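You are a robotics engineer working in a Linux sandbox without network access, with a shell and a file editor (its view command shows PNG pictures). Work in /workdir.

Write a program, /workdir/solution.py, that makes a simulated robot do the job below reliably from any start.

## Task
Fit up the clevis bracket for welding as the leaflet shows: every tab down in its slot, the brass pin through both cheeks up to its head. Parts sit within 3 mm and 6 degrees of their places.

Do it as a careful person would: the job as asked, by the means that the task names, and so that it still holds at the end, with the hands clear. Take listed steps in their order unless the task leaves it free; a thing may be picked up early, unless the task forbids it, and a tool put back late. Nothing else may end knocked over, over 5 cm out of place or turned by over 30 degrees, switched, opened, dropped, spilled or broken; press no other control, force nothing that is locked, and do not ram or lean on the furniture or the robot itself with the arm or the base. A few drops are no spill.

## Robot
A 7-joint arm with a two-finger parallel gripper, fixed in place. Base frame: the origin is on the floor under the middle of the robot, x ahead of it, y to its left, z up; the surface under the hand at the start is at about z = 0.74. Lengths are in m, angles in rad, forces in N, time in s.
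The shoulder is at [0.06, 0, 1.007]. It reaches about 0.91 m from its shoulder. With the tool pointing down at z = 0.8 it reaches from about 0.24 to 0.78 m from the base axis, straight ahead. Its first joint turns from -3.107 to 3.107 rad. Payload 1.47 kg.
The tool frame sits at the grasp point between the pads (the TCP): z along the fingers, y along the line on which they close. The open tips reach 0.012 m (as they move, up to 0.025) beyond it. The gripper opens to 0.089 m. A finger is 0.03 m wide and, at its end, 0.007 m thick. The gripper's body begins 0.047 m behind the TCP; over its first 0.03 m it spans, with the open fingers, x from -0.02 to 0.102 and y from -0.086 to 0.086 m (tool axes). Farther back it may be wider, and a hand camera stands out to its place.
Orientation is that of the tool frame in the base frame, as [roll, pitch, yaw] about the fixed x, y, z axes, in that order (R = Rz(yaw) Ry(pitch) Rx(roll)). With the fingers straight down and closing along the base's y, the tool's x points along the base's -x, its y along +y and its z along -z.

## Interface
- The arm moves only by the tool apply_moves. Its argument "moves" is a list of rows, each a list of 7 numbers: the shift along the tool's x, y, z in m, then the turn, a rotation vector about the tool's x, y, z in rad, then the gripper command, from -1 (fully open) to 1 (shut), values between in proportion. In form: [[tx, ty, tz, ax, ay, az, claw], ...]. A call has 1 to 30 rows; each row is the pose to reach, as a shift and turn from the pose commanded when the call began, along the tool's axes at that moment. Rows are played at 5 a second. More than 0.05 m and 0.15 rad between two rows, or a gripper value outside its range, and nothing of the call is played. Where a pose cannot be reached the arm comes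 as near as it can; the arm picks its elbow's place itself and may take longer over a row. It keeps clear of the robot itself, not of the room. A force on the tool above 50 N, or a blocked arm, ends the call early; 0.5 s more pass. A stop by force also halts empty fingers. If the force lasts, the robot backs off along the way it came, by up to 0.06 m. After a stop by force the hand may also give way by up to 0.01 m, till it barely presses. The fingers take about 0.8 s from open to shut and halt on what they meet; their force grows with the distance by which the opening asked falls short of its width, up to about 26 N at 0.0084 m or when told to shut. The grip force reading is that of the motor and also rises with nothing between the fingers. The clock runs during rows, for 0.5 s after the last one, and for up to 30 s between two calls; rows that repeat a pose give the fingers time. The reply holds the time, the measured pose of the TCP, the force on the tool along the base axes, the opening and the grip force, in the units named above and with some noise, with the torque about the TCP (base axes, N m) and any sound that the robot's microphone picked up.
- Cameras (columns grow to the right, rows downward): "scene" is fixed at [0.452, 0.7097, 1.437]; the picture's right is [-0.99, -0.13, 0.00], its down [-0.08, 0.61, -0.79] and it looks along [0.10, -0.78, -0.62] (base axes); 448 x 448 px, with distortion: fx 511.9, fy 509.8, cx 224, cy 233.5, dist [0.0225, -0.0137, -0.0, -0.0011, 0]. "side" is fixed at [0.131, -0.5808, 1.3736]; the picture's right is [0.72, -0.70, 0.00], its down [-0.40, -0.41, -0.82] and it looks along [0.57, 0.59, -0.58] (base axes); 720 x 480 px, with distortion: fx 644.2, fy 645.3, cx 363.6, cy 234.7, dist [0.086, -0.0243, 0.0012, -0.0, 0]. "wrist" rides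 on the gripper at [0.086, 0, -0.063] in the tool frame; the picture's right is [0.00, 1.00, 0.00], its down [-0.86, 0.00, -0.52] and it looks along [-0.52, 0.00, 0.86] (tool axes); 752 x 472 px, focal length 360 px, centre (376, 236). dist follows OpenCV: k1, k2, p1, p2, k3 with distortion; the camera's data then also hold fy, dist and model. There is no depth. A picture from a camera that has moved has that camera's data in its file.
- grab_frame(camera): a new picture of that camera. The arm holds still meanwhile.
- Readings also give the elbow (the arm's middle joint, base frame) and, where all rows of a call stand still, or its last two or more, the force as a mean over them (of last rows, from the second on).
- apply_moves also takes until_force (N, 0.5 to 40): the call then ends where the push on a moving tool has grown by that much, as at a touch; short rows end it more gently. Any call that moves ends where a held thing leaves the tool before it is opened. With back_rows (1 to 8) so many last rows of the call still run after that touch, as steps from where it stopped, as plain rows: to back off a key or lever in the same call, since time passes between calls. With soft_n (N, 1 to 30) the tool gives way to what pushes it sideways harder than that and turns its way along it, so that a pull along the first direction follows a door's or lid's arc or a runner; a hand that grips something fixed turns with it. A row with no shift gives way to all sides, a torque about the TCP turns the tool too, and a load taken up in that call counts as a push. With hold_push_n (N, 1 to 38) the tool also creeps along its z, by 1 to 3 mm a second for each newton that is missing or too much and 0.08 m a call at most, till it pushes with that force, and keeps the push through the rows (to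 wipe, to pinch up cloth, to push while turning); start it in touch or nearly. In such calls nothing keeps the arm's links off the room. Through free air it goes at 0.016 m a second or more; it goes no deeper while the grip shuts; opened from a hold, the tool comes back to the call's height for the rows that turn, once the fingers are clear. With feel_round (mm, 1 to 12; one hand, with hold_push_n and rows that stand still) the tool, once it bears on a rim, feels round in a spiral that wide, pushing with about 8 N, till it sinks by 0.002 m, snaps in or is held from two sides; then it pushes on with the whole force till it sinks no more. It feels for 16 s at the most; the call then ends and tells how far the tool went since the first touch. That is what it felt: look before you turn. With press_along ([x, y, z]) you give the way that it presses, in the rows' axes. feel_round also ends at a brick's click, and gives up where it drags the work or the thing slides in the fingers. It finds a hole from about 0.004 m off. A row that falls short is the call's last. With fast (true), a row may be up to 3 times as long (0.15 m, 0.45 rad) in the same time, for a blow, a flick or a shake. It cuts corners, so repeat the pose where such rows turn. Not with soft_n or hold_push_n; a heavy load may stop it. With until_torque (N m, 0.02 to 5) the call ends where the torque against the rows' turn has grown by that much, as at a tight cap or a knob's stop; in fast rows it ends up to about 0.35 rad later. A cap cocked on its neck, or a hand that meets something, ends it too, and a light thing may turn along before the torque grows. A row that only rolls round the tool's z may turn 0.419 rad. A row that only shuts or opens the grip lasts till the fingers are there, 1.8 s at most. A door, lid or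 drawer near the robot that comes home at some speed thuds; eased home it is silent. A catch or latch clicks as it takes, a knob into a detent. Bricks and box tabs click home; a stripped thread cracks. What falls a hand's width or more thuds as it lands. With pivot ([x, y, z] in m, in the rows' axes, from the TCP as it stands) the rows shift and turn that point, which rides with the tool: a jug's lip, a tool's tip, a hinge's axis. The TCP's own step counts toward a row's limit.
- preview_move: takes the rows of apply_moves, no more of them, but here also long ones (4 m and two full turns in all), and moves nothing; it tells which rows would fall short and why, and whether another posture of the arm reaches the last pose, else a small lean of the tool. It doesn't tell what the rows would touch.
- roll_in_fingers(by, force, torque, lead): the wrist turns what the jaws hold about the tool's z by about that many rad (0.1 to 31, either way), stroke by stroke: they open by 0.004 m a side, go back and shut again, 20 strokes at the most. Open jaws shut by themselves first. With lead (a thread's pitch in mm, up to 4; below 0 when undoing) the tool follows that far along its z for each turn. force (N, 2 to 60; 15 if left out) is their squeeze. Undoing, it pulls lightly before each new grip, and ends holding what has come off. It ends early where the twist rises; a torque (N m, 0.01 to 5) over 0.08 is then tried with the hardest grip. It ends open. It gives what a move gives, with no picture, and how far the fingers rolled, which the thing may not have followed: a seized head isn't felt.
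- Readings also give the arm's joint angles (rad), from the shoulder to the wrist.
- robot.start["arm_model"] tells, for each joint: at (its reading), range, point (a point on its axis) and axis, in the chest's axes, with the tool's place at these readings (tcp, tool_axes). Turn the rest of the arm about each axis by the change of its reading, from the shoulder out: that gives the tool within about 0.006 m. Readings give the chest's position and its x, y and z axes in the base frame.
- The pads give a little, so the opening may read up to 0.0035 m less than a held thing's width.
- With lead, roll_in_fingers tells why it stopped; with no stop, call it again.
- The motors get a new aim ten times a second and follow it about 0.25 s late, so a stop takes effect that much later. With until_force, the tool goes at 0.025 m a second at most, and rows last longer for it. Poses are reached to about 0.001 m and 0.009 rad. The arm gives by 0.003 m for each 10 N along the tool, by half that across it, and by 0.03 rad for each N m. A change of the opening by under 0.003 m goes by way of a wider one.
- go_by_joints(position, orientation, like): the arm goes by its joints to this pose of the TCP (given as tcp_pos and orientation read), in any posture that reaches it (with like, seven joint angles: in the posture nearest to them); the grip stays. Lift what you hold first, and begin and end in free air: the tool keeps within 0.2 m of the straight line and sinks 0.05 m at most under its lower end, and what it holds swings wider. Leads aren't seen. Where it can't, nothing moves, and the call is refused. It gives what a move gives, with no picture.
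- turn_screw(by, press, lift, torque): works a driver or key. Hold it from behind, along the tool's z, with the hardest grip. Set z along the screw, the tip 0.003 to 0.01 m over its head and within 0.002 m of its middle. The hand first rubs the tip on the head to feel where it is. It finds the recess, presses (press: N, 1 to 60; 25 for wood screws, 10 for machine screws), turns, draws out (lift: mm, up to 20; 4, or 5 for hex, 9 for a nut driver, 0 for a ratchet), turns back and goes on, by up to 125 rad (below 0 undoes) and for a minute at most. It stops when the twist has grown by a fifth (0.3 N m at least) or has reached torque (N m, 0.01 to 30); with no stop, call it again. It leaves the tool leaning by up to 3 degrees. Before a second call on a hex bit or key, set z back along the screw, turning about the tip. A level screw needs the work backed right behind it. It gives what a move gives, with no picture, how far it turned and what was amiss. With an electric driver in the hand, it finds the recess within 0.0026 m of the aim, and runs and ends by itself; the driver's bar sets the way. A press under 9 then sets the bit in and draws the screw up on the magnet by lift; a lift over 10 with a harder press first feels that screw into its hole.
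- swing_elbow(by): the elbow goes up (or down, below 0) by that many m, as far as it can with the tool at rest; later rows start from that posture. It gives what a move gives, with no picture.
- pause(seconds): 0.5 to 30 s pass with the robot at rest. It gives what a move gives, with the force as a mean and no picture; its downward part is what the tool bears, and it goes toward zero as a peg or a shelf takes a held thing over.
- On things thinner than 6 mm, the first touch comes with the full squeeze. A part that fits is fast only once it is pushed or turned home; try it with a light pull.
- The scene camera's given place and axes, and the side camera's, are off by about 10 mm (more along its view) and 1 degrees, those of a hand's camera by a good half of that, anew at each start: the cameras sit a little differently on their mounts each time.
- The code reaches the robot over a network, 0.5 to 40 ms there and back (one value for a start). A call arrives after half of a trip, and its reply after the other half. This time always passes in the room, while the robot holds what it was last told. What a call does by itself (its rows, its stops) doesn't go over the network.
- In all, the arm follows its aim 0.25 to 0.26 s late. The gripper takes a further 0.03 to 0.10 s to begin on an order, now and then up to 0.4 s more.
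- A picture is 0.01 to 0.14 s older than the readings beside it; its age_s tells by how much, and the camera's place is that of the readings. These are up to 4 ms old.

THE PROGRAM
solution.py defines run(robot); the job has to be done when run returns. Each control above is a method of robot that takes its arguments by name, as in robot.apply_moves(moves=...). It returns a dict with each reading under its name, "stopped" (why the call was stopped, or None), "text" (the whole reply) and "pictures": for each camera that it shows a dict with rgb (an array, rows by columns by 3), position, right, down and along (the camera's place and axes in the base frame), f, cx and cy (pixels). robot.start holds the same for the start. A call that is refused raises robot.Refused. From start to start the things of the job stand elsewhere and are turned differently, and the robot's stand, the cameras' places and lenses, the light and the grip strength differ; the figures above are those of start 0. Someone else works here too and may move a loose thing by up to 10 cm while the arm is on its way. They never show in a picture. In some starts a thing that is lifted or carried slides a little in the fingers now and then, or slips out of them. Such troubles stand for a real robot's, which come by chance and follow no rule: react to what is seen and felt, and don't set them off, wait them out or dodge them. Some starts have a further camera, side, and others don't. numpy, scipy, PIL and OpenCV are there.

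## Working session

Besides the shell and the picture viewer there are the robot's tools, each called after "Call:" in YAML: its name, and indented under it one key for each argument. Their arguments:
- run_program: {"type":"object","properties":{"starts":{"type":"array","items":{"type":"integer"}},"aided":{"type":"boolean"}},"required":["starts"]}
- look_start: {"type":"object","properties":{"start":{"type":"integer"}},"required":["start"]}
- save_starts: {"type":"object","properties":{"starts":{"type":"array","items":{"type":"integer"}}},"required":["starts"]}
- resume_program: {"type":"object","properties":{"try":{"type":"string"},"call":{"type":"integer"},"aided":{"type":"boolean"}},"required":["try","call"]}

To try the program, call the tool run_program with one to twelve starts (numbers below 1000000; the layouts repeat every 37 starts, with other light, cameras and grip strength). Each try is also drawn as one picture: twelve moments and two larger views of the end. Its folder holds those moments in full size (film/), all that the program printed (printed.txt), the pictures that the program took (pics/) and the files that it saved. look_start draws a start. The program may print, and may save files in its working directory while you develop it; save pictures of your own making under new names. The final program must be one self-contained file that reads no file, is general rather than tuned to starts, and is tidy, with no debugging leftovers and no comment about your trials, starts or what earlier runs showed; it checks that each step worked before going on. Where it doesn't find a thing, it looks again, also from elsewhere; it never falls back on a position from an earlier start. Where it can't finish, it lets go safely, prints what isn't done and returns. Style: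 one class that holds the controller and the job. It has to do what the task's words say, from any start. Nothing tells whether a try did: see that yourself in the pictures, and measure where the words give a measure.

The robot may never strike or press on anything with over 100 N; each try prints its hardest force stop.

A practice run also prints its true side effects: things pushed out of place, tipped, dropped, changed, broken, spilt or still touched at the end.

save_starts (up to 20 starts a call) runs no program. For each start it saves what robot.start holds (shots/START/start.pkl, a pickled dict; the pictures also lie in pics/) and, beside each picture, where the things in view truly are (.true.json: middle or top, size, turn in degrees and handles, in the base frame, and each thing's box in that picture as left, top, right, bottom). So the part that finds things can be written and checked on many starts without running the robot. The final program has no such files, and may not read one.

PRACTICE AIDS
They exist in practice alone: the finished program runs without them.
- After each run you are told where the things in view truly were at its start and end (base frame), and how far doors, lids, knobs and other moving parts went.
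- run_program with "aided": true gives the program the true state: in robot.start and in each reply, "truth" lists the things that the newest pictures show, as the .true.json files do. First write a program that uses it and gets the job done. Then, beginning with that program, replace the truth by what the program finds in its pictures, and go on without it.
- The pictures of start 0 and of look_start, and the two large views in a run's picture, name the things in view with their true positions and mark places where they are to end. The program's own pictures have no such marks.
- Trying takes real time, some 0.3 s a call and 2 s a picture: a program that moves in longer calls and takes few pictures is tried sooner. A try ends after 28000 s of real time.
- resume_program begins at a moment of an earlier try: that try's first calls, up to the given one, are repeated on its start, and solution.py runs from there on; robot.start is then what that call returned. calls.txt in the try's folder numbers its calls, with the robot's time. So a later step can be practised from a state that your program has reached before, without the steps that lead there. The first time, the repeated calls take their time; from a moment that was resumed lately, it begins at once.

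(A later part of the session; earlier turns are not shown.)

```bash
cd /workdir && ls && cat src/a_geometry.py
```

```text
base2.py
baseline.py
cal0.npy
cal12.pkl
calib.py
collect1.py
kin.py
lib.py
lst.py
pics
runs
shots
slips.py
solution.py
src
start0
t1.py
t2.py
t3.py
t4.py
t5.py
t6.py
t_common.py
v
vis.py
"""Fits up the clevis bracket: the web, both cheeks, four gussets, then the pin.

Everything is found with the wrist camera, by matching the edges of the drawn parts to its pictures.
Poses are 4 x 4 matrices in the robot's base frame. Lengths are in metres, those of drawings in mm.
"""
from itertools import permutations, product
from types import SimpleNamespace as Record

import cv2
import numpy as np
from numpy.linalg import inv, norm
from scipy.ndimage import map_coordinates
from scipy.optimize import least_squares
from scipy.spatial import ConvexHull, cKDTree
from scipy.spatial.transform import Rotation

MM = 0.001
X, Y, Z = np.eye(3)


# Geometry

def frame(turn=(0, 0, 0), at=(0, 0, 0)):
    """The pose, or the poses, of these rotation vectors and positions."""
    turn, at = np.broadcast_arrays(np.asarray(turn, float), np.asarray(at, float))
    pose = np.zeros(at.shape[:-1] + (4, 4))
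    pose[..., :3, :3] = Rotation.from_rotvec(turn.reshape(-1, 3).copy()).as_matrix().reshape(at.shape + (3,))
    pose[..., :3, 3] = at
    pose[..., 3, 3] = 1
    return pose


def apply(pose, points):
    return points @ np.swapaxes(pose[..., :3, :3], -1, -2) + pose[..., None, :3, 3]


def unit(vectors):
    return vectors / np.maximum(norm(vectors, axis=-1, keepdims=True), 1e-12)


def arc(x, y, radius, start, end, count):
    return [(x + radius * np.cos(a), y + radius * np.sin(a)) for a in np.radians(np.linspace(start, end, count))]


def box(*spans):
    return np.array(list(product(*spans)), float)


def planes(points):
    """The faces of the convex body round the points, as rows of normal and offset."""
    return np.unique(ConvexHull(points).equations.round(7), axis=0)


def prism(polygon, low, high, shear=(0, 0)):
    """The faces of the body between two heights over a polygon, with its top shifted by shear."""
    return planes(np.r_[np.insert(polygon, 2, low, axis=1), np.insert(polygon + shear, 2, high, axis=1)])


def outside(points, faces):
    """How far the points are outside a convex body, at least."""
    return (points @ faces[:, :3].T + faces[:, 3]).max(-1)


def edges(rings, marks, spacing):
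    """Samples of the edges of a body lofted through rings, and of the loops marked on its end faces."""
    along, across = np.roll(rings, -1, 1) - rings, np.diff(rings, axis=0)
    sides = unit(np.cross(along[:-1] + along[1:], across))
    cap = np.broadcast_to(unit(across.sum((0, 1))), rings[:1].shape)
    faces = np.concatenate([-cap, sides, cap])
    groups = [(rings, along, faces[:-1], faces[1:]), (rings[:-1], across, sides, np.roll(sides, 1, 1))]
    for loop, side in marks:
        normal = np.broadcast_to(side * cap[0, 0], loop.shape)
        groups.append((loop, np.roll(loop, -1, 0) - loop, normal, normal))
    start, span, left, right = (np.concatenate([g[k].reshape(-1, 3) for g in groups]) for k in range(4))
    count = np.maximum(1, np.round(norm(span, axis=1) / spacing)).astype(int)
    share = np.concatenate([(np.arange(n) + 0.5) / n for n in count])[:, None]
    start, step, span, left, right = (np.repeat(a, count, 0) for a in (start, span / count[:, None], span, left, right))
    bend = (left * right).sum(1)
    crease = np.where(bend > 0.9999, 1.0, np.where(bend < 0.8, 0.5, 0.0))
    keep = (norm(step, axis=1) > 0.2 * spacing) & ((np.cross(left, right) * step).sum(1) < 1e-9)
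    fields = dict(at=start + share * span, step=step, left=left, right=right, crease=crease)
    return Record(**{name: value[keep].astype(np.float32) for name, value in fields.items()})


def solid(name, rings, marks=(), inner=(), colour="steel", **more):
    corners = rings.reshape(-1, 3)
    return Record(name=name, coarse=edges(rings, marks, 9 * MM), fine=edges(rings, marks, 2.5 * MM),
                  corners=corners[ConvexHull(corners).vertices], faces=planes(corners), inner=inner,
                  colour=colour, radius=norm(corners, axis=1).max(), **more)


# The drawings

def plate(name, outline, thick, middle, inner, depth, pinches, holes=()):
    """A tabbed plate. Its x runs along the slot, y through the plate and z up, from its centre of mass.

    The fingers reach over its faces by depth, or hold it by its rim between one of the pairs of points in pinches.
    """
    def spatial(loop, y):
        return np.insert(np.subtract(loop, middle), 1, y, axis=1) * MM

    rings = np.array([spatial(outline, thick / 2), spatial(outline, -thick / 2)])
    marks = [(spatial(hole, -side * thick / 2), side) for hole in holes for side in (-1, 1)]
    return solid(name, rings, marks, spatial(inner, 0), thick=thick * MM, foot=spatial([(0, 0)], 0)[0],
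                 depth=depth * MM, pinches=[spatial(pair, 0) for pair in pinches])


def pin(profile, middle):
    """The pin. Its x runs from the head to the point, from its centre of mass."""
    circle = np.array(arc(0, 0, 1, 10, 350, 18))
    rings = np.array([np.insert(radius * circle, 0, x - middle, axis=1) for x, radius in profile]) * MM
    inner = np.outer(np.linspace(5, 85, 9) - middle, X) * MM
    return solid("pin", rings, (), inner, "brass", thick=2 * profile[0][1] * MM, foot=rings[-1].mean(0))


def base_plate(slots):
    """The slotted plate, from the middle of its top."""
    outline = sum((arc(x * 50, y * 70, 5, a, a + 90, 4)
                   for x, y, a in ((1, 1, 0), (-1, 1, 90), (-1, -1, 180), (1, -1, 270))), [])
    rings = np.array([np.insert(outline, 2, z, axis=1) for z in (-10, 0)]) * MM
    rims = [np.array([(x - a, y - b, 0), (x + a, y - b, 0), (x + a, y + b, 0), (x - a, y + b, 0)]) * MM
            for x, y, a, b in slots]
    return solid("base plate", rings, [(rim, 1) for rim in rims], box((-40, 0, 40), (-35, 10, 35), (0,)) * MM)


TAB = 9 * MM
WEB = plate("web", [(-8.75, 0), (8.75, 0), (8.75, 9), (13.5, 9), (17.5, 13), (17.5, 41), (-17.5, 41), (-17.5, 13),
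                    (-13.5, 9), (-8.75, 9)],
            6, (0, 23), box((-12, 0, 12), (17, 36)), 21, [[(-17.5, 20), (17.5, 20)], [(0, 0), (0, 41)]])
CHEEK = plate("cheek", [(-42, 9), (-33.75, 9), (-33.75, 0), (-14.25, 0), (-14.25, 9), (14.25, 9), (14.25, 0),
                        (33.75, 0), (33.75, 9), (42, 9), (42, 31), *arc(0, 59, 24, 28, 152, 9), (-42, 31)],
              8, (0, 35.5), [*box((-35, 0, 35), (16, 30)), (-17, 52), (17, 52), (0, 76)], 33, [[(-42, 20), (42, 20)]],
              holes=[arc(0, 59, 8.5, 0, 330, 12)])
GUSSET = plate("gusset", [(-8.75, 0), (8.75, 0), (8.75, 9), (16.5, 9), (16.5, 15.8), (-9.9, 43), (-19.5, 43),
                          (-19.5, 13), (-15.5, 9), (-8.75, 9)],
               6, (-4.5, 20), [(-14, 17), (-14, 27), (-14, 38), (-2, 15), (-3, 27), (10, 14)], 22,
               [[(-19.5, 13.5), (16.5, 13.5)], [(-9, 0), (-9, 43)], [(-13.5, 6.1), (6.8, 25.8)]])
PIN = pin([(0, 12), (20, 12), (20, 8), (89, 8), (96, 5)], 38)
BASE = base_plate([(0, 0, 3.1, 9.1)] + [(x * 24, y * 22, 10.1, 4.1) for x, y in box((-1, 1), (-1, 1))]
                  + [(x * 28, y * 45.5, 3.1, 9.1) for x, y in box((-1, 1), (-1, 1))])


# The hand

OPEN = 0.089
CAMERA = np.array([0.086, 0, -0.063])
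SHOULDER = np.array([0.06, 0, 1.007])


def fingertip(width):
    """How far the fingertips reach beyond the TCP at an opening."""
    return np.interp(width, (0.015, 0.03, 0.045, 0.06, 0.075, 0.084, 0.089), (25.1, 24.9, 23.7, 21.3, 17.5, 14.3, 12.3)) * MM


def hand_boxes(width):
    """The hand in the tool frame, as boxes given by their spans along x, y and z. The fingers come first."""
    gap, tip = width / 2 / MM, fingertip(width) / MM
    finger = [((-15, 15), (gap, gap + 7), (tip - 17, tip)), ((-15, 15), (gap, gap + 14), (tip - 36, tip - 17)),
              ((-16, 16), (gap, gap + 23), (tip - 56, tip - 36)), ((-10, 10), (gap, 54 + 0.72 * gap), (-90, tip - 54))]
    rest = [((-22, 24), (-52, 52), (-90, -47)), ((-36, 36), (-50, 50), (-250, -100)),
            ((-56, -35), (-16, 16), (-125, -81)), ((72, 106), (-25, 25), (-100, -56))]
    return np.array([(x, (side * y[0], side * y[1]), z) for x, y, z in finger for side in (-1, 1)] + rest) * MM


def hand_points(width):
    """Points along the edges of the hand's boxes, in the tool frame."""
    points = []
    for index, spans in enumerate(hand_boxes(width)):
        for axis, (low, high) in enumerate(spans):
            line = np.linspace(low, high, int(abs(high - low) / (4 * MM if index < 4 else 9 * MM)) + 2)
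            points.append(box(*spans[:axis], line, *spans[axis + 1:]))
    return np.unique(np.concatenate(points), axis=0)


def tool_pose(aims):
    """The tool's poses for aims, which are x, y, z and the yaw, tilt and roll from pointing straight down."""
    aims = np.asarray(aims, float)
    return frame(Rotation.from_euler("ZYX", aims[..., 3:]).as_rotvec(), aims[..., :3]) @ frame(Y * np.pi)


def bearing(positions):
    return np.arctan2(positions[..., 1], positions[..., 0] - SHOULDER[0])


def aim_of(poses, yaw=None):
    """The aims for poses of the tool. The yaw is within the wrist's range, or is the given one's near neighbour."""
    turns = Rotation.from_matrix((poses @ frame(Y * np.pi))[..., :3, :3]).as_euler("ZYX")
    aims = np.concatenate([poses[..., :3, 3], turns], axis=-1)
    least = yaw - np.pi if yaw is not None and np.cos(aims[3] - yaw) > 0.9 else bearing(aims)
    aims[..., 3] = least + (aims[..., 3] - least) % (2 * np.pi)
    return aims


def wrist_turn(aims):
    return np.pi + bearing(aims) - aims[..., 3]


def within_reach(poses):
    wrist = poses[..., :3, 3] - 0.247 * poses[..., :3, 2] - SHOULDER
    radius = norm(wrist[..., :2], axis=-1)
    return (np.hypot(radius - 0.076, wrist[..., 2]) < 0.636) & (radius > 0.25)


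def between(stops, step):
    """Aims along straight lines through the stops, from the first one on, at most step metres apart."""
    lines = []
    for start, end in zip(stops, stops[1:]):
        count = int(max(norm(end[:3] - start[:3]) / step, norm(end[3:] - start[3:]) / 0.12)) + 1
        lines.append(np.linspace(start, end, count + 1)[1:])
    return np.concatenate(lines)


# Grasps

def grasp(tip, approach, closing, width, spare, cost):
    """The tool's pose on a part for fingertips at tip. spare is how much wider the fingers open to get there."""
    pose = frame(at=tip - approach * fingertip(width))
    pose[:3, :3] = np.c_[np.cross(closing, approach), closing, approach]
    return Record(pose=pose, width=width, opening=min(width + spare, OPEN), cost=cost)


def face_grasps(shape):
    """Grasps of a plate by its faces, or of the pin by its head."""
    if shape is PIN:
        head = shape.corners[:, 0].min() + 1.5 * MM
        for roll, side, deep in product((0, -0.3, 0.3, -0.6, 0.6), (-1, 1), (15, 9, 3)):
            _, closing, up = frame(X * roll)[:3, :3].T
            yield grasp(X * head - up * deep * MM, -up, side * closing, shape.thick, 0.016, 0.15 * (15 - deep) + (side < 0))
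        return
    angles = np.r_[np.linspace(-0.24, 0.24, 13), np.linspace(0.35, 2 * np.pi - 0.35, 29)]
    for angle, side, aside, short in product(angles, (-1, 1), np.linspace(-10, 10, 9), (0, 4, 8)):
        across, _, up = frame(Y * angle)[:3, :3].T
        tip = up * ((shape.corners @ up).max() - shape.depth + short * MM) + across * aside * MM
        yield grasp(tip, -up, side * Y, shape.thick, 0.018, 0.05 * abs(aside) + 0.2 * short)


def rim_grasps(shape):
    """Grasps of a plate by its rim, with the fingers coming down to just short of the face on which it may lie."""
    for (one, other), face, side in product(getattr(shape, "pinches", ()), (-1, 1), (-1, 1)):
        closing = side * unit(other - one)
        low = (one + other) / 2 - face * Y * (shape.thick / 2 - 0.8 * MM)
        for degrees in (0, -20, 20, -45, 45, -55, 55, -65, 65, -90, 90):
            approach = frame(closing * np.radians(degrees))[:3, :3] @ (-face * Y)
            across = np.cross(closing, approach)
            for aside in [15 * np.sign(face * across[1])] if degrees else (0, -9, 9):
                yield grasp(low + across * aside * MM, approach, closing, norm(other - one), 0.012, 1 + 0.03 * abs(aside))


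def twins(shape):
    """The turns that leave a part as it was."""
    if shape is PIN:
        return frame(np.outer((0, -0.3, 0.3, -0.6, 0.6), X))
    return frame(np.outer((0,) if shape is GUSSET else (0, np.pi), Z))


def effort(poses):
    """How awkward the tool's poses are for the arm: infinite where it can't or shouldn't go."""
    aims = aim_of(poses)
    tilt = np.arccos(np.clip(-poses[:, 2, 2], -1, 1))
    outward = poses[:, 0, 2] * np.cos(bearing(aims)) + poses[:, 1, 2] * np.sin(bearing(aims))
    twist = np.abs(wrist_turn(aims))
    fit = within_reach(poses) & (tilt < 1.2) & (np.abs(outward) < 0.5) & (np.abs(poses[:, 2, 1]) < 0.8)
    return np.where(fit, 3 * tilt + 0.05 * twist + 10 * np.maximum(twist - 2.9, 0), np.inf)


def way_out(pose):
    """The direction in which open fingers leave a part: as near to straight up as the jaws' plane allows."""
    return unit(Z - pose[2, 1] * pose[:3, 1])
```

```bash
cd /workdir && cat src/b_vision.py
```

```text
# Seeing

DIRECTIONS = 12


def log_colours(rgb):
    return np.log(cv2.GaussianBlur(rgb.astype(np.float32), (0, 0), 1.0) + 6)


def colour_maps(rgb, wood):
    """How much each pixel looks like steel, brass, the red jig and any fixture, judged against the bench top's wood."""
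    colours = log_colours(rgb) - wood
    red, green, blue = np.moveaxis(colours, -1, 0)
    wooden = np.ptp(colours[::4, ::4], axis=2) < 0.06
    dark = np.median(green[::4, ::4][wooden] if wooden.mean() > 0.03 else green) - green
    jig = (red - green - 0.25) / 0.15
    maps = dict(steel=(blue - red + 0.3 * np.clip(dark - 0.2, 0, 0.8) - 0.07) / 0.1,
                brass=np.minimum((green - blue - 0.2) / 0.2, 1 - jig), jig=jig, fixture=(red - blue - 0.06) / 0.1)
    return {name: np.uint8(255 * np.clip(value, 0, 1)) for name, value in maps.items()}


def edge_points(rgb, near):
    """The edge points of a picture within the mask near, to a fraction of a pixel, and their normals' angles."""
    smooth = cv2.GaussianBlur(rgb.astype(np.float32), (0, 0), 0.9)
    gx, gy = (cv2.Scharr(smooth, cv2.CV_32F, *way) / 32 for way in ((1, 0), (0, 1)))
    a, b, c = (gx * gx - gy * gy).mean(2), 2 * (gx * gy).mean(2), (gx * gx + gy * gy).mean(2)
    strength = np.sqrt((c + np.hypot(a, b)) / 2)
    row, column = np.nonzero(near & (strength > 2.0 * np.median(strength)))
    angle = np.arctan2(b[row, column], a[row, column]) / 2
    pixel, normal = np.c_[column, row], np.c_[np.cos(angle), np.sin(angle)]
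    behind, before, here, after, ahead = (
        map_coordinates(strength, (pixel + k * normal).T[::-1], order=1, mode="nearest") for k in (-3, -1, 0, 1, 3))
    peak = (here >= before) & (here > after) & (here > 1.6 * np.minimum(behind, ahead))
    shift = (before - after)[peak] / (2 * (before - 2 * here + after)[peak])
    return pixel[peak] + shift[:, None] * normal[peak], angle[peak]


def signature(pixels, angles):
    return np.c_[pixels, 2.5 * np.cos(2 * angles), 2.5 * np.sin(2 * angles)]


def project(view, points):
    local = apply(inv(view.camera), points)
    return view.focal * local[..., :2] / np.maximum(local[..., 2:], 0.01) + view.centre


def lookup(image, column, row):
    """The image's values at these pixels. Those outside of it take the value of its border."""
    column, row = (np.asarray(a, np.float32) for a in (column, row))
    rows = (a.reshape(-1, a.shape[-1]) for a in (column, row))
    return cv2.remap(image, *rows, cv2.INTER_NEAREST, borderMode=cv2.BORDER_REPLICATE).reshape(column.shape)


def outline(view, shape, samples, poses):
    """Column, row, normal's angle and visible length of a shape's edge samples in a view, for each pose."""
    local = (inv(view.camera) @ poses).astype(np.float32)
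    turn, shift = local[:, :3, :3], local[:, :3, 3:]
    at = (turn.reshape(-1, 3) @ samples.at.T).reshape(len(poses), 3, -1) + shift
    step = (turn.reshape(-1, 3) @ samples.step.T).reshape(at.shape)
    eye = -(turn * shift).sum(1)
    left, right = (eye @ side.T > (side * samples.at).sum(1) for side in (samples.left, samples.right))
    weight = (left ^ right) + (left & right) * samples.crease * (shape is not PIN)
    if shape in (WEB, CHEEK, GUSSET):
        weight[np.ix_(poses[:, 2, 2] > 0.95, samples.at[:, 2] < shape.foot[2] + 0.9 * TAB)] = 0
    depth = np.maximum(at[:, 2], 0.01)
    x, y = at[:, 0] / depth, at[:, 1] / depth
    dx, dy = step[:, 0] - x * step[:, 2], step[:, 1] - y * step[:, 2]
    length, angle = cv2.cartToPolar(-dy, dx)
    return view.focal * x + float(view.centre[0]), view.focal * y + float(view.centre[1]), angle, weight * length


def hidden(points, eye, bodies):
    """Which points lie behind one of the convex bodies, each given by its faces."""
    covered = np.zeros(len(points), bool)
    for faces in bodies:
        height = faces[:, :3] @ eye + faces[:, 3]
        slope = (points - eye) @ faces[:, :3].T
        crossing = -height / np.where(np.abs(slope) < 1e-9, 1e-9, slope)
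        enter = np.where(slope < 0, crossing, 0).max(1)
        covered |= enter < np.where(slope >= 0, crossing, np.inf).min(1).clip(max=0.99)
    return covered


def body(thing):
    return thing.shape.faces @ inv(thing.pose)


def visible(view, shape, pose, others):
    """Which fine edge samples of a shape the view shows, with their pixels, normals' angles and lengths."""
    column, row, angle, length = (a[0] for a in outline(view, shape, shape.fine, pose[None]))
    shown = np.flatnonzero((length > 0) & (lookup(view.free, column, row) > 0))
    shown = shown[~hidden(apply(pose, shape.fine.at[shown]), view.camera[:3, 3], [body(o) for o in others])]
    return shown, np.c_[column, row][shown], angle[shown], length[shown]


def match(view, shape, pose, others, reach):
    """Pairs a shape's visible edge samples with the picture's edge points that are within reach pixels."""
    shown, pixels, angles, lengths = visible(view, shape, pose, others)
    gap, nearest = view.tree.query(signature(pixels, angles))
    normals = np.c_[np.cos(angles), np.sin(angles)]
    near = gap < reach
    return Record(at=shape.fine.at[shown][near], target=view.points[nearest[near]], normal=normals[near],
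                  weight=np.sqrt(lengths[near] / (2.5 * MM)), found=lengths[near].sum(), shown=lengths.sum())


def misfit(view, pose, pairs):
    return ((project(view, apply(pose, pairs.at)) - pairs.target) * pairs.normal).sum(-1) * pairs.weight


def support(views, shape, pose, others):
    """The share of a shape's visible edges that the pictures bear out."""
    pairs = [match(view, shape, pose, others, 1.5) for view in views]
    return sum(p.found for p in pairs) / max(sum(p.shown for p in pairs), shape.radius * len(views))


def refine(views, shape, pose, others, doubt=(0.1, 0.1, 0.1, 0.004, 0.004, 0.004), pivot=None):
    """The pose near the given one that fits best. doubt is how far it may be off, in the pivot's turns and shifts."""
    def changed(changes):
        return pivot @ frame(*np.split(changes * doubt, 2, axis=-1)) @ inv(pivot) @ pose

    pivot = pose if pivot is None else pivot
    change = np.zeros(6)
    for reach in (4, 3, 2.5, 2, 1.5, 1.5):
        poses = changed(change + np.r_[np.zeros((1, 6)), 0.01 * np.eye(6)])
        errors = np.hstack([misfit(view, poses, match(view, shape, poses[0], others, reach)) for view in views])
        slope = (errors[1:] - errors[0]) / 0.01
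        trusted = slope / (1 + (errors[0] / (0.25 * reach)) ** 2)
        change -= np.linalg.solve(trusted @ slope.T + np.eye(6), trusted @ errors[0] + change)
    return changed(change)


def edge_distances(view, others):
    """For each direction and pixel, the distance to an edge point that no known thing explains, in quarter pixels."""
    fresh = np.ones(len(view.points), bool)
    for other in others:
        _, pixels, angles, _ = visible(view, other.shape, other.pose, [o for o in others if o is not other])
        if len(pixels):
            nearest = cKDTree(signature(pixels, angles)).query(view.tree.data, distance_upper_bound=8)[1]
            near = np.flatnonzero(nearest < len(pixels))
            across = np.c_[np.cos(angles), np.sin(angles)][nearest[near]]
            aside = np.abs(((view.points[near] - pixels[nearest[near]]) * across).sum(1))
            fresh[near[(aside < 1.5) & (np.cos(2 * (view.angles[near] - angles[nearest[near]])) > 0.6)]] = False
    maps = []
    for direction in np.arange(DIRECTIONS) * np.pi / DIRECTIONS:
        column, row = np.round(view.points[fresh & (np.cos(2 * (view.angles - direction)) > 0.8)]).astype(int).T
        blank = np.ones(view.free.shape, np.uint8)
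        blank[row.clip(0, len(blank) - 1), column.clip(0, blank.shape[1] - 1)] = 0
        distance = np.minimum(4 * cv2.distanceTransform(blank, cv2.DIST_L2, 3).clip(max=100), 254)
        maps.append(np.where(view.free, distance, 255).astype(np.uint8))
    return np.concatenate(maps)


def tint(view, colour, points):
    """1 where the view shows that colour at the points, -1 where it shows another, and 0 where it can't tell."""
    column, row = np.moveaxis(project(view, points), -1, 0)
    return (lookup(view.colours[colour], column, row) / 127.5 - 1) * lookup(view.free, column, row)


def tinted(views, shape, poses):
    """For each pose, how many of the views bear out the shape's colour, less those that speak against it."""
    batches = [apply(poses[first:first + 5000], shape.inner) for first in range(0, len(poses), 5000)]
    return np.concatenate([sum(tint(view, shape.colour, points).mean(1) for view in views) for points in batches])


def merit(views, distances, shape, poses, blur):
    """How well each pose agrees with the views' edges, taken to be blur metres wide, and with their colours."""
    scores = 0.4 * np.minimum(tinted(views, shape, poses), 0.7 * len(views))
    for view, maps in zip(views, distances):
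        width = max(0.9, blur * view.focal / norm(poses[0, :3, 3] - view.camera[:3, 3]))
        worth = np.append(np.exp(-0.5 * (np.arange(255) / 4 / width) ** 2) - 0.35, 0).astype(np.float32)
        for first in range(0, len(poses), 400):
            column, row, angle, length = outline(view, shape, shape.coarse, poses[first:first + 400])
            direction = np.rint(angle * (DIRECTIONS / np.pi))
            direction -= DIRECTIONS * np.floor((direction + 0.5) / DIRECTIONS)
            distance = lookup(maps, column, row.clip(0, len(view.free) - 1) + direction * len(view.free))
            scores[first:first + 400] += (cv2.LUT(distance, worth) * length).sum(1) / (6 * shape.radius)
    return scores


def search(views, shape, seeds, others, random, count=4):
    """The best fitting poses that the seeds lead to, distinct from each other."""
    distances = [edge_distances(view, others) for view in views]
    poses = seeds[np.argsort(-merit(views, distances, shape, seeds, 2.5 * MM))]
    for keep, blur in ((600, 2.5), (400, 2), (250, 2), (150, 1.5), (100, 1.2), (60, 1), (40, 0.8), (30, 0.6)):
        poses = poses[:keep]
        steps = random.normal(size=(len(poses), 16, 6)) * blur * MM * random.uniform(0.3, 1, (len(poses), 16, 1))
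        steps[:, 0] = 0
        tried = poses[:, None] @ frame(steps[..., :3] * 1.5 / shape.radius, steps[..., 3:])
        scores = merit(views, distances, shape, tried.reshape(-1, 4, 4), blur * MM).reshape(len(poses), -1)
        poses = tried[np.arange(len(poses)), scores.argmax(1)][np.argsort(-scores.max(1))]
    best = []
    for pose in poses:
        if len(best) < count and all(apart(shape, pose, other) > 3 * MM for other in best):
            best.append(pose)
    return best


def apart(shape, one, other):
    """How far the corners of a shape in one pose are outside the same shape in the other pose."""
    return outside(apply(inv(other) @ one, shape.corners), shape.faces).max()


def patches(views, colour, level, share, low=(0.25, -0.62), high=(0.95, 0.66)):
    """The outlines and areas of the patches at a height that have a colour in that share of the views, largest first."""
    cell = 2.5 * MM
    x, y = np.mgrid[low[0]:high[0]:cell, low[1]:high[1]:cell]
    tints = np.array([tint(view, colour, np.dstack([x, y, np.full(x.shape, level)])) for view in views])
    seen, against = (tints != 0).sum(0), (tints < -0.3).sum(0)
    mask = np.uint8((seen > 1) & (against <= (1 - share) * seen))
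    mask = cv2.morphologyEx(mask, cv2.MORPH_CLOSE, np.ones((3, 3), np.uint8))
    contours = cv2.findContours(mask, cv2.RETR_EXTERNAL, cv2.CHAIN_APPROX_SIMPLE)[0]
    outlines = [(c[:, :, ::-1] + box((-0.5, 0.5), (-0.5, 0.5))).reshape(-1, 2) * cell + low for c in contours]
    hulls = sorted(map(ConvexHull, outlines), key=lambda hull: -hull.volume)
    return [(hull.points[hull.vertices], hull.volume) for hull in hulls]


def rectangle(polygon):
    return cv2.boxPoints(cv2.minAreaRect(np.float32(polygon / MM))).astype(float) * MM


def calibrate(views, rough, random):
    """The camera's true place on its mount and the base plate's pose, from views of the bare plate."""
    def unpack(numbers):
        mount = frame(numbers[:3], numbers[3:6])
        for view in views:
            view.camera = view.nominal @ mount
        return mount, rough @ frame(Z * numbers[6], numbers[7:])

    def solve(numbers, errors, scale):
        return least_squares(lambda n: np.concatenate([*errors(unpack(n)[1]), n[:6] / 0.05]), numbers,
                             loss="soft_l1", f_scale=scale, x_scale=MM).x

    numbers = np.zeros(10)
    unpack(numbers)
    sightings = []
    for view in views:
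        seeds = rough @ frame(Z * random.normal(0, 0.04, (6000, 1)), random.normal(0, 0.012, (6000, 3)))
        pose = refine([view], BASE, search([view], BASE, seeds, [], random)[0], [])
        if support([view], BASE, pose, []) > 0.5:
            sightings.append((view, project(view, apply(pose, BASE.inner))))
    if len(sightings) < 4:
        return None
    numbers = solve(numbers, lambda base: [(project(v, apply(base, BASE.inner)) - at).ravel() for v, at in sightings], 1)
    for reach in (3, 2, 1.5):
        pairs = [match(view, BASE, unpack(numbers)[1], [], reach) for view in views]
        numbers = solve(numbers, lambda base: [misfit(v, base, p) for v, p in zip(views, pairs)], 0.2)
    mount, base = unpack(numbers)
    return (mount, base) if support(views, BASE, base, []) > 0.5 else None


def resting_turns(shape, count, random, fallen):
    """Random orientations in which a part may rest: upright, or if it may have fallen also flat, leaning or tipped."""
    lean, tip = np.zeros((2, count))
    if fallen and shape is PIN:
        tip = random.normal(0, 0.15, count)
    elif fallen:
        kind = random.choice(4, count, p=(0.25, 0.35, 0.25, 0.15))
        lean = np.choose(kind, (0, np.pi / 2, random.uniform(0, np.pi / 2, count), 0)) * random.choice((-1, 1), count)
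        tip = np.where(kind > 0, random.uniform(-np.pi, np.pi, count), 0)
    turns = Rotation.from_euler("ZXY", np.c_[random.uniform(-np.pi, np.pi, count), lean, tip])
    return frame(turns.as_rotvec())


def locate(views, shape, low, high, bench, others, random, fallen):
    """The best pose of a part that rests between the corners low and high, and how well the views bear it out."""
    turns = resting_turns(shape, 3000, random, fallen)
    drop = apply(turns, shape.corners)[..., 2].min(1)
    count = int(np.clip(np.prod(high - low) * (2e7 if fallen else 3e6), 1e4, 6e5))
    which = random.integers(len(turns), size=count)
    middles = np.c_[random.uniform(low, high, (count, 2)), bench - drop[which] + random.uniform(-0.001, 0.02, count)]
    likely = np.concatenate([sum(tint(view, shape.colour, some) for view in views) > 0.4 * len(views)
                             for some in np.array_split(middles, 30)])
    seeds = frame(at=middles[likely]) @ turns[which[likely]]
    if len(seeds):
        seeds = seeds[tinted(views, shape, seeds) > 0.3 * len(views)][:200000]
    if not len(seeds):
        return None, 0
    poses = [refine(views, shape, pose, others) for pose in search(views, shape, seeds, others, random)]
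    scores = [belief(views, shape, pose, others) for pose in poses]
    return poses[np.argmax(scores)], max(scores)


def belief(views, shape, pose, others):
    """From 0 to 1, how well the views bear out both the edges and the colour of a part in this pose."""
    tints = np.concatenate([tint(view, shape.colour, apply(pose, shape.inner)) for view in views])
    wrong = (tints < 0).sum() / max((tints != 0).sum(), 1)
    return support(views, shape, pose, others) * (1 - wrong * (0.5 if shape is PIN else 1.5))


def make_view(picture, tool, width, wood, mount):
    """A picture of the wrist camera, made ready for matching. mount is the camera's true place from its nominal one."""
    nominal = frame(Rotation.from_matrix(np.c_[picture["right"], picture["down"], picture["along"]]).as_rotvec(),
                    picture["position"])
    colours = colour_maps(picture["rgb"], wood)
    near = cv2.dilate(np.maximum(colours["steel"], colours["brass"]), np.ones((7, 7), np.uint8)) > 127
    points, angles = edge_points(picture["rgb"], near & (cv2.erode(colours["brass"], np.ones((5, 5), np.uint8)) < 127))
    view = Record(nominal=nominal, focal=float(picture["f"]), centre=np.array([picture["cx"], picture["cy"]]) - 0.5,
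                  tool=tool, width=width, colours=colours, points=points, angles=angles,
                  tree=cKDTree(signature(points, angles)))
    return mounted(view, mount)


def mounted(view, mount):
    """Sets the view's camera, and masks its border and the fingers: widely while the mount isn't known."""
    view.camera = view.nominal if mount is None else view.nominal @ mount
    covered = np.zeros(view.colours["steel"].shape, np.uint8)
    for spans in hand_boxes(view.width)[:6]:
        pixels = project(view, apply(view.tool, box(*spans)))
        cv2.fillConvexPoly(covered, cv2.convexHull(np.int32(np.round(pixels))), 1)
    free = 1 - cv2.dilate(covered, np.ones((61, 61) if mount is None else (5, 5), np.uint8))
    view.free = np.pad(free[3:-3, 3:-3], 3)
    return view
```

```bash
cd /workdir && cat t_common.py && cat t5.py && cat collect1.py
```

```text
import pickle,time,sys
exec(open('/workdir/src/a_geometry.py').read()); exec(open('/workdir/src/b_vision.py').read())
np.set_printoptions(suppress=True,linewidth=200)
def draw(view,things,scale=2,edges_too=False):
    im=cv2.resize(view.rgb[...,::-1],None,fx=scale,fy=scale,interpolation=cv2.INTER_CUBIC)
    im=(255*(im/255.)**.75).astype(np.uint8)
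    if edges_too:
        for p in view.points: im[int((p[1]+.5)*scale)%len(im),int((p[0]+.5)*scale)%im.shape[1]]=(255,255,0)
    for t in things:
        sh,px,an,le=visible(view,t.shape,t.pose,[o for o in things if o is not t])
        for p in px: cv2.circle(im,(int((p[0]+.5)*scale),int((p[1]+.5)*scale)),1 if scale>2 else 0,(0,255,0),-1)
    return im
def toolof(r): return frame(Rotation.from_euler('xyz',r['orientation']).as_rotvec(),r['tcp_pos'])
def woodof(P): return np.median(np.concatenate([log_colours(p['rgb'][:260:3,200:550:3]).reshape(-1,3) for p in P]),0)
def mk(l,wood,mount):
    p=l[1]['pictures']['wrist']; v=make_view(p,toolof(l[2]),l[2]['width'],wood,mount); v.rgb=p['rgb']; return v
def loadrun(path,mount=None,n=None):
    L=pickle.load(open(path+'/log.pkl','rb'))
    wood=woodof([l[1]['pictures']['wrist'] for l in L[:8]])
    return L,[mk(l,wood,mount) for l in L[:n]],wood
def show(T): return (T[:3,3]*1000).round(2),np.degrees(Rotation.from_matrix(T[:3,:3]).as_euler('ZYX')).round(2)
def truths(B):
    B=np.array([round(B[0]/.025)*.025,round(B[1]/.025)*.025,.743]); out=[]
    for sh,at,yaw in [(CHEEK,(0,.235,0),0),(CHEEK,(0,.293,0),0),(WEB,(0,.179,0),np.pi/2)]+[(GUSSET,(.0555,y,0),0) for y in (-.169,-.223,-.277,-.331)]+[(PIN,(-.045,-.212+.048,.023),np.pi/2)]:
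        out.append(Record(shape=sh,pose=frame(Z*yaw,B+at)@frame(at=-sh.foot)))
    return out
from t_common import *
cal=pickle.load(open('cal12.pkl','rb')); rng=np.random.default_rng(0)
for s in (0,3,7,18):
    m,b=cal[s]; L,V,w=loadrun(f'runs/012_start{s}',m,8); T=truths(b[:3,3]); print(s)
    known=[Record(shape=BASE,pose=b)]; bench=b[2,3]-.018
    print(' fixtures',[((rectangle(p).min(0)-b[:2,3]).round(3),(rectangle(p).max(0)-b[:2,3]).round(3)) for p,a in patches(V,'fixture',bench+.011,.35) if a>5e-4])
    for col,shapes in (('steel',(CHEEK,WEB,GUSSET)),('brass',(PIN,))):
        for p,a in patches(V,col,bench+.025,1):
            if not 5e-5<a<.008: print('  skip',a); continue
            c=np.r_[p.mean(0),bench+.025]
            vs=sorted([v for v in V if lookup(v.free,*project(v,c[None]).T)[0]],key=lambda v:norm(v.camera[:3,3]-c))[:3]
            t=time.time(); o=[]
            for sh in shapes:
                pose,sc=locate(vs,sh,p.min(0)-.005,p.max(0)+.005,bench,known,rng,False)
                o.append((sh.name,round(float(sc),2),None if pose is None else round(min(apart(sh,pose,x.pose) for x in T if x.shape is sh)*1000)))
            print('  ',(c-b[:3,3])[:2].round(3),round(a*1e6),o,round(time.time()-t,1))
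import numpy as np, pickle
from scipy.spatial.transform import Rotation
UP=np.array([0,0,1.]); DOWN=np.diag([-1.,1,-1]); PI=np.pi
def tool_frame(c):
    c=np.asarray(c,float); out=np.zeros(c.shape[:-1]+(4,4))
    out[...,:3,:3]=Rotation.from_euler('ZYX',c[...,3:]).as_matrix()@DOWN; out[...,:3,3]=c[...,:3]; out[...,3,3]=1
    return out
def pull(c):
    c=np.array(c,float)
    while True:
        w=c[:3]-tool_frame(c)[:3,2]*.247-[.06,0,1.007]
        if np.hypot(np.hypot(*w[:2])-.076,w[2])<.63: return c
        c[:2]-=w[:2]*.005
class C:
    def __init__(s,r): s.r=r; s.log=[]; s.claw=-1
    def joints(s,c):
        az=np.arctan2(c[1],c[0]-.06); T=tool_frame(c)
        s.last=s.r.go_by_joints(position=list(c[:3]),orientation=list(Rotation.from_matrix(T[:3,:3]).as_euler('xyz')),like=[az,.1,0,1.8,0,1.3,PI+az-c[3]]); s.aim=np.array(c,float)
    def move(s,c):
        c=np.array(c,float); d=c-s.aim; n=int(max(1,np.ceil(np.linalg.norm(d[:3])/.035),np.ceil(np.linalg.norm(d[3:])/.13)))
        path=s.aim+d*(np.arange(1,n+1)/n)[:,None]; path=np.r_[path,[c,c]]
        for i in range(0,len(path),22):
            rel=np.linalg.inv(tool_frame(s.aim))@tool_frame(path[i:i+22])
            rows=np.c_[rel[:,:3,3],Rotation.from_matrix(rel[:,:3,:3]).as_rotvec(),np.full(len(rel),s.claw)]
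            s.last=s.r.apply_moves(moves=rows.tolist()); s.aim=path[i:i+22][-1]
        e=np.linalg.norm(s.aim[:3]-s.last['tcp_pos'])
        if e>.003 or s.last['stopped']: print('short',c.round(2),round(e,4),s.last['stopped'],s.last['joint angles'])
    def snap(s,n):
        s.log.append((n,s.r.grab_frame(camera='wrist'),s.last))
    def over(s,t,yaw,back,side,z,tilt=0,roll=0):
        cam=np.array([t[0]-back*np.cos(yaw)-side*np.sin(yaw),t[1]-back*np.sin(yaw)+side*np.cos(yaw),z])
        c=np.r_[0,0,0,yaw,tilt,roll]; c[:3]=cam-tool_frame(c)[:3,:3]@[.086,0,-.063]
        return pull(c)
def run(robot):
    c=C(robot)
    for i,y in enumerate(np.linspace(-.42,.42,8)):
        p=pull([.5+.1*(i%2),y,1.04,PI/2,0,0])
        (c.move if i else c.joints)(p); c.snap('survey')
    T=[t for l in c.log for t in l[1]['truth']]
    B=np.array([t for t in T if 'base' in t['name']][0]['centre'])
    for yaw,tilt,roll in ((.25,.3,0),(.5,0,.3),(.75,.55,0),(1.25,0,0),(1.5,.3,-.3),(1.75,.55,0)):
        c.move(c.over(B,yaw*PI,.185*np.tan(.28-tilt),-.185*np.tan(roll),.758+.185,tilt,roll)); c.snap('cal')
    for n,t in (('gusset',B+[.054,-.331,0]),('gusset',B+[.054,-.169,0]),('pin',B+[-.045,-.212,0]),('web',B+[0,.179,0]),('cheek',B+[0,.293,0]))[::-1]:
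        az=np.arctan2(t[1],t[0]-.06)
        V=((.5,.10,.02),(.5,.03,.11),(1.5,.10,-.02))
        for yaw,back,side in (V if c.aim[3]<PI else V[::-1]):
            c.move(c.over(t,az+yaw*PI,back,side,.955)); c.snap(n)
    print(robot.preview_move(moves=[[0,0,0.02,0,0,0,-1],[0.5,0.5,0,0,0,1,-1]]))
    print(c.last['time'])
    pickle.dump(c.log,open('log.pkl','wb'))
```

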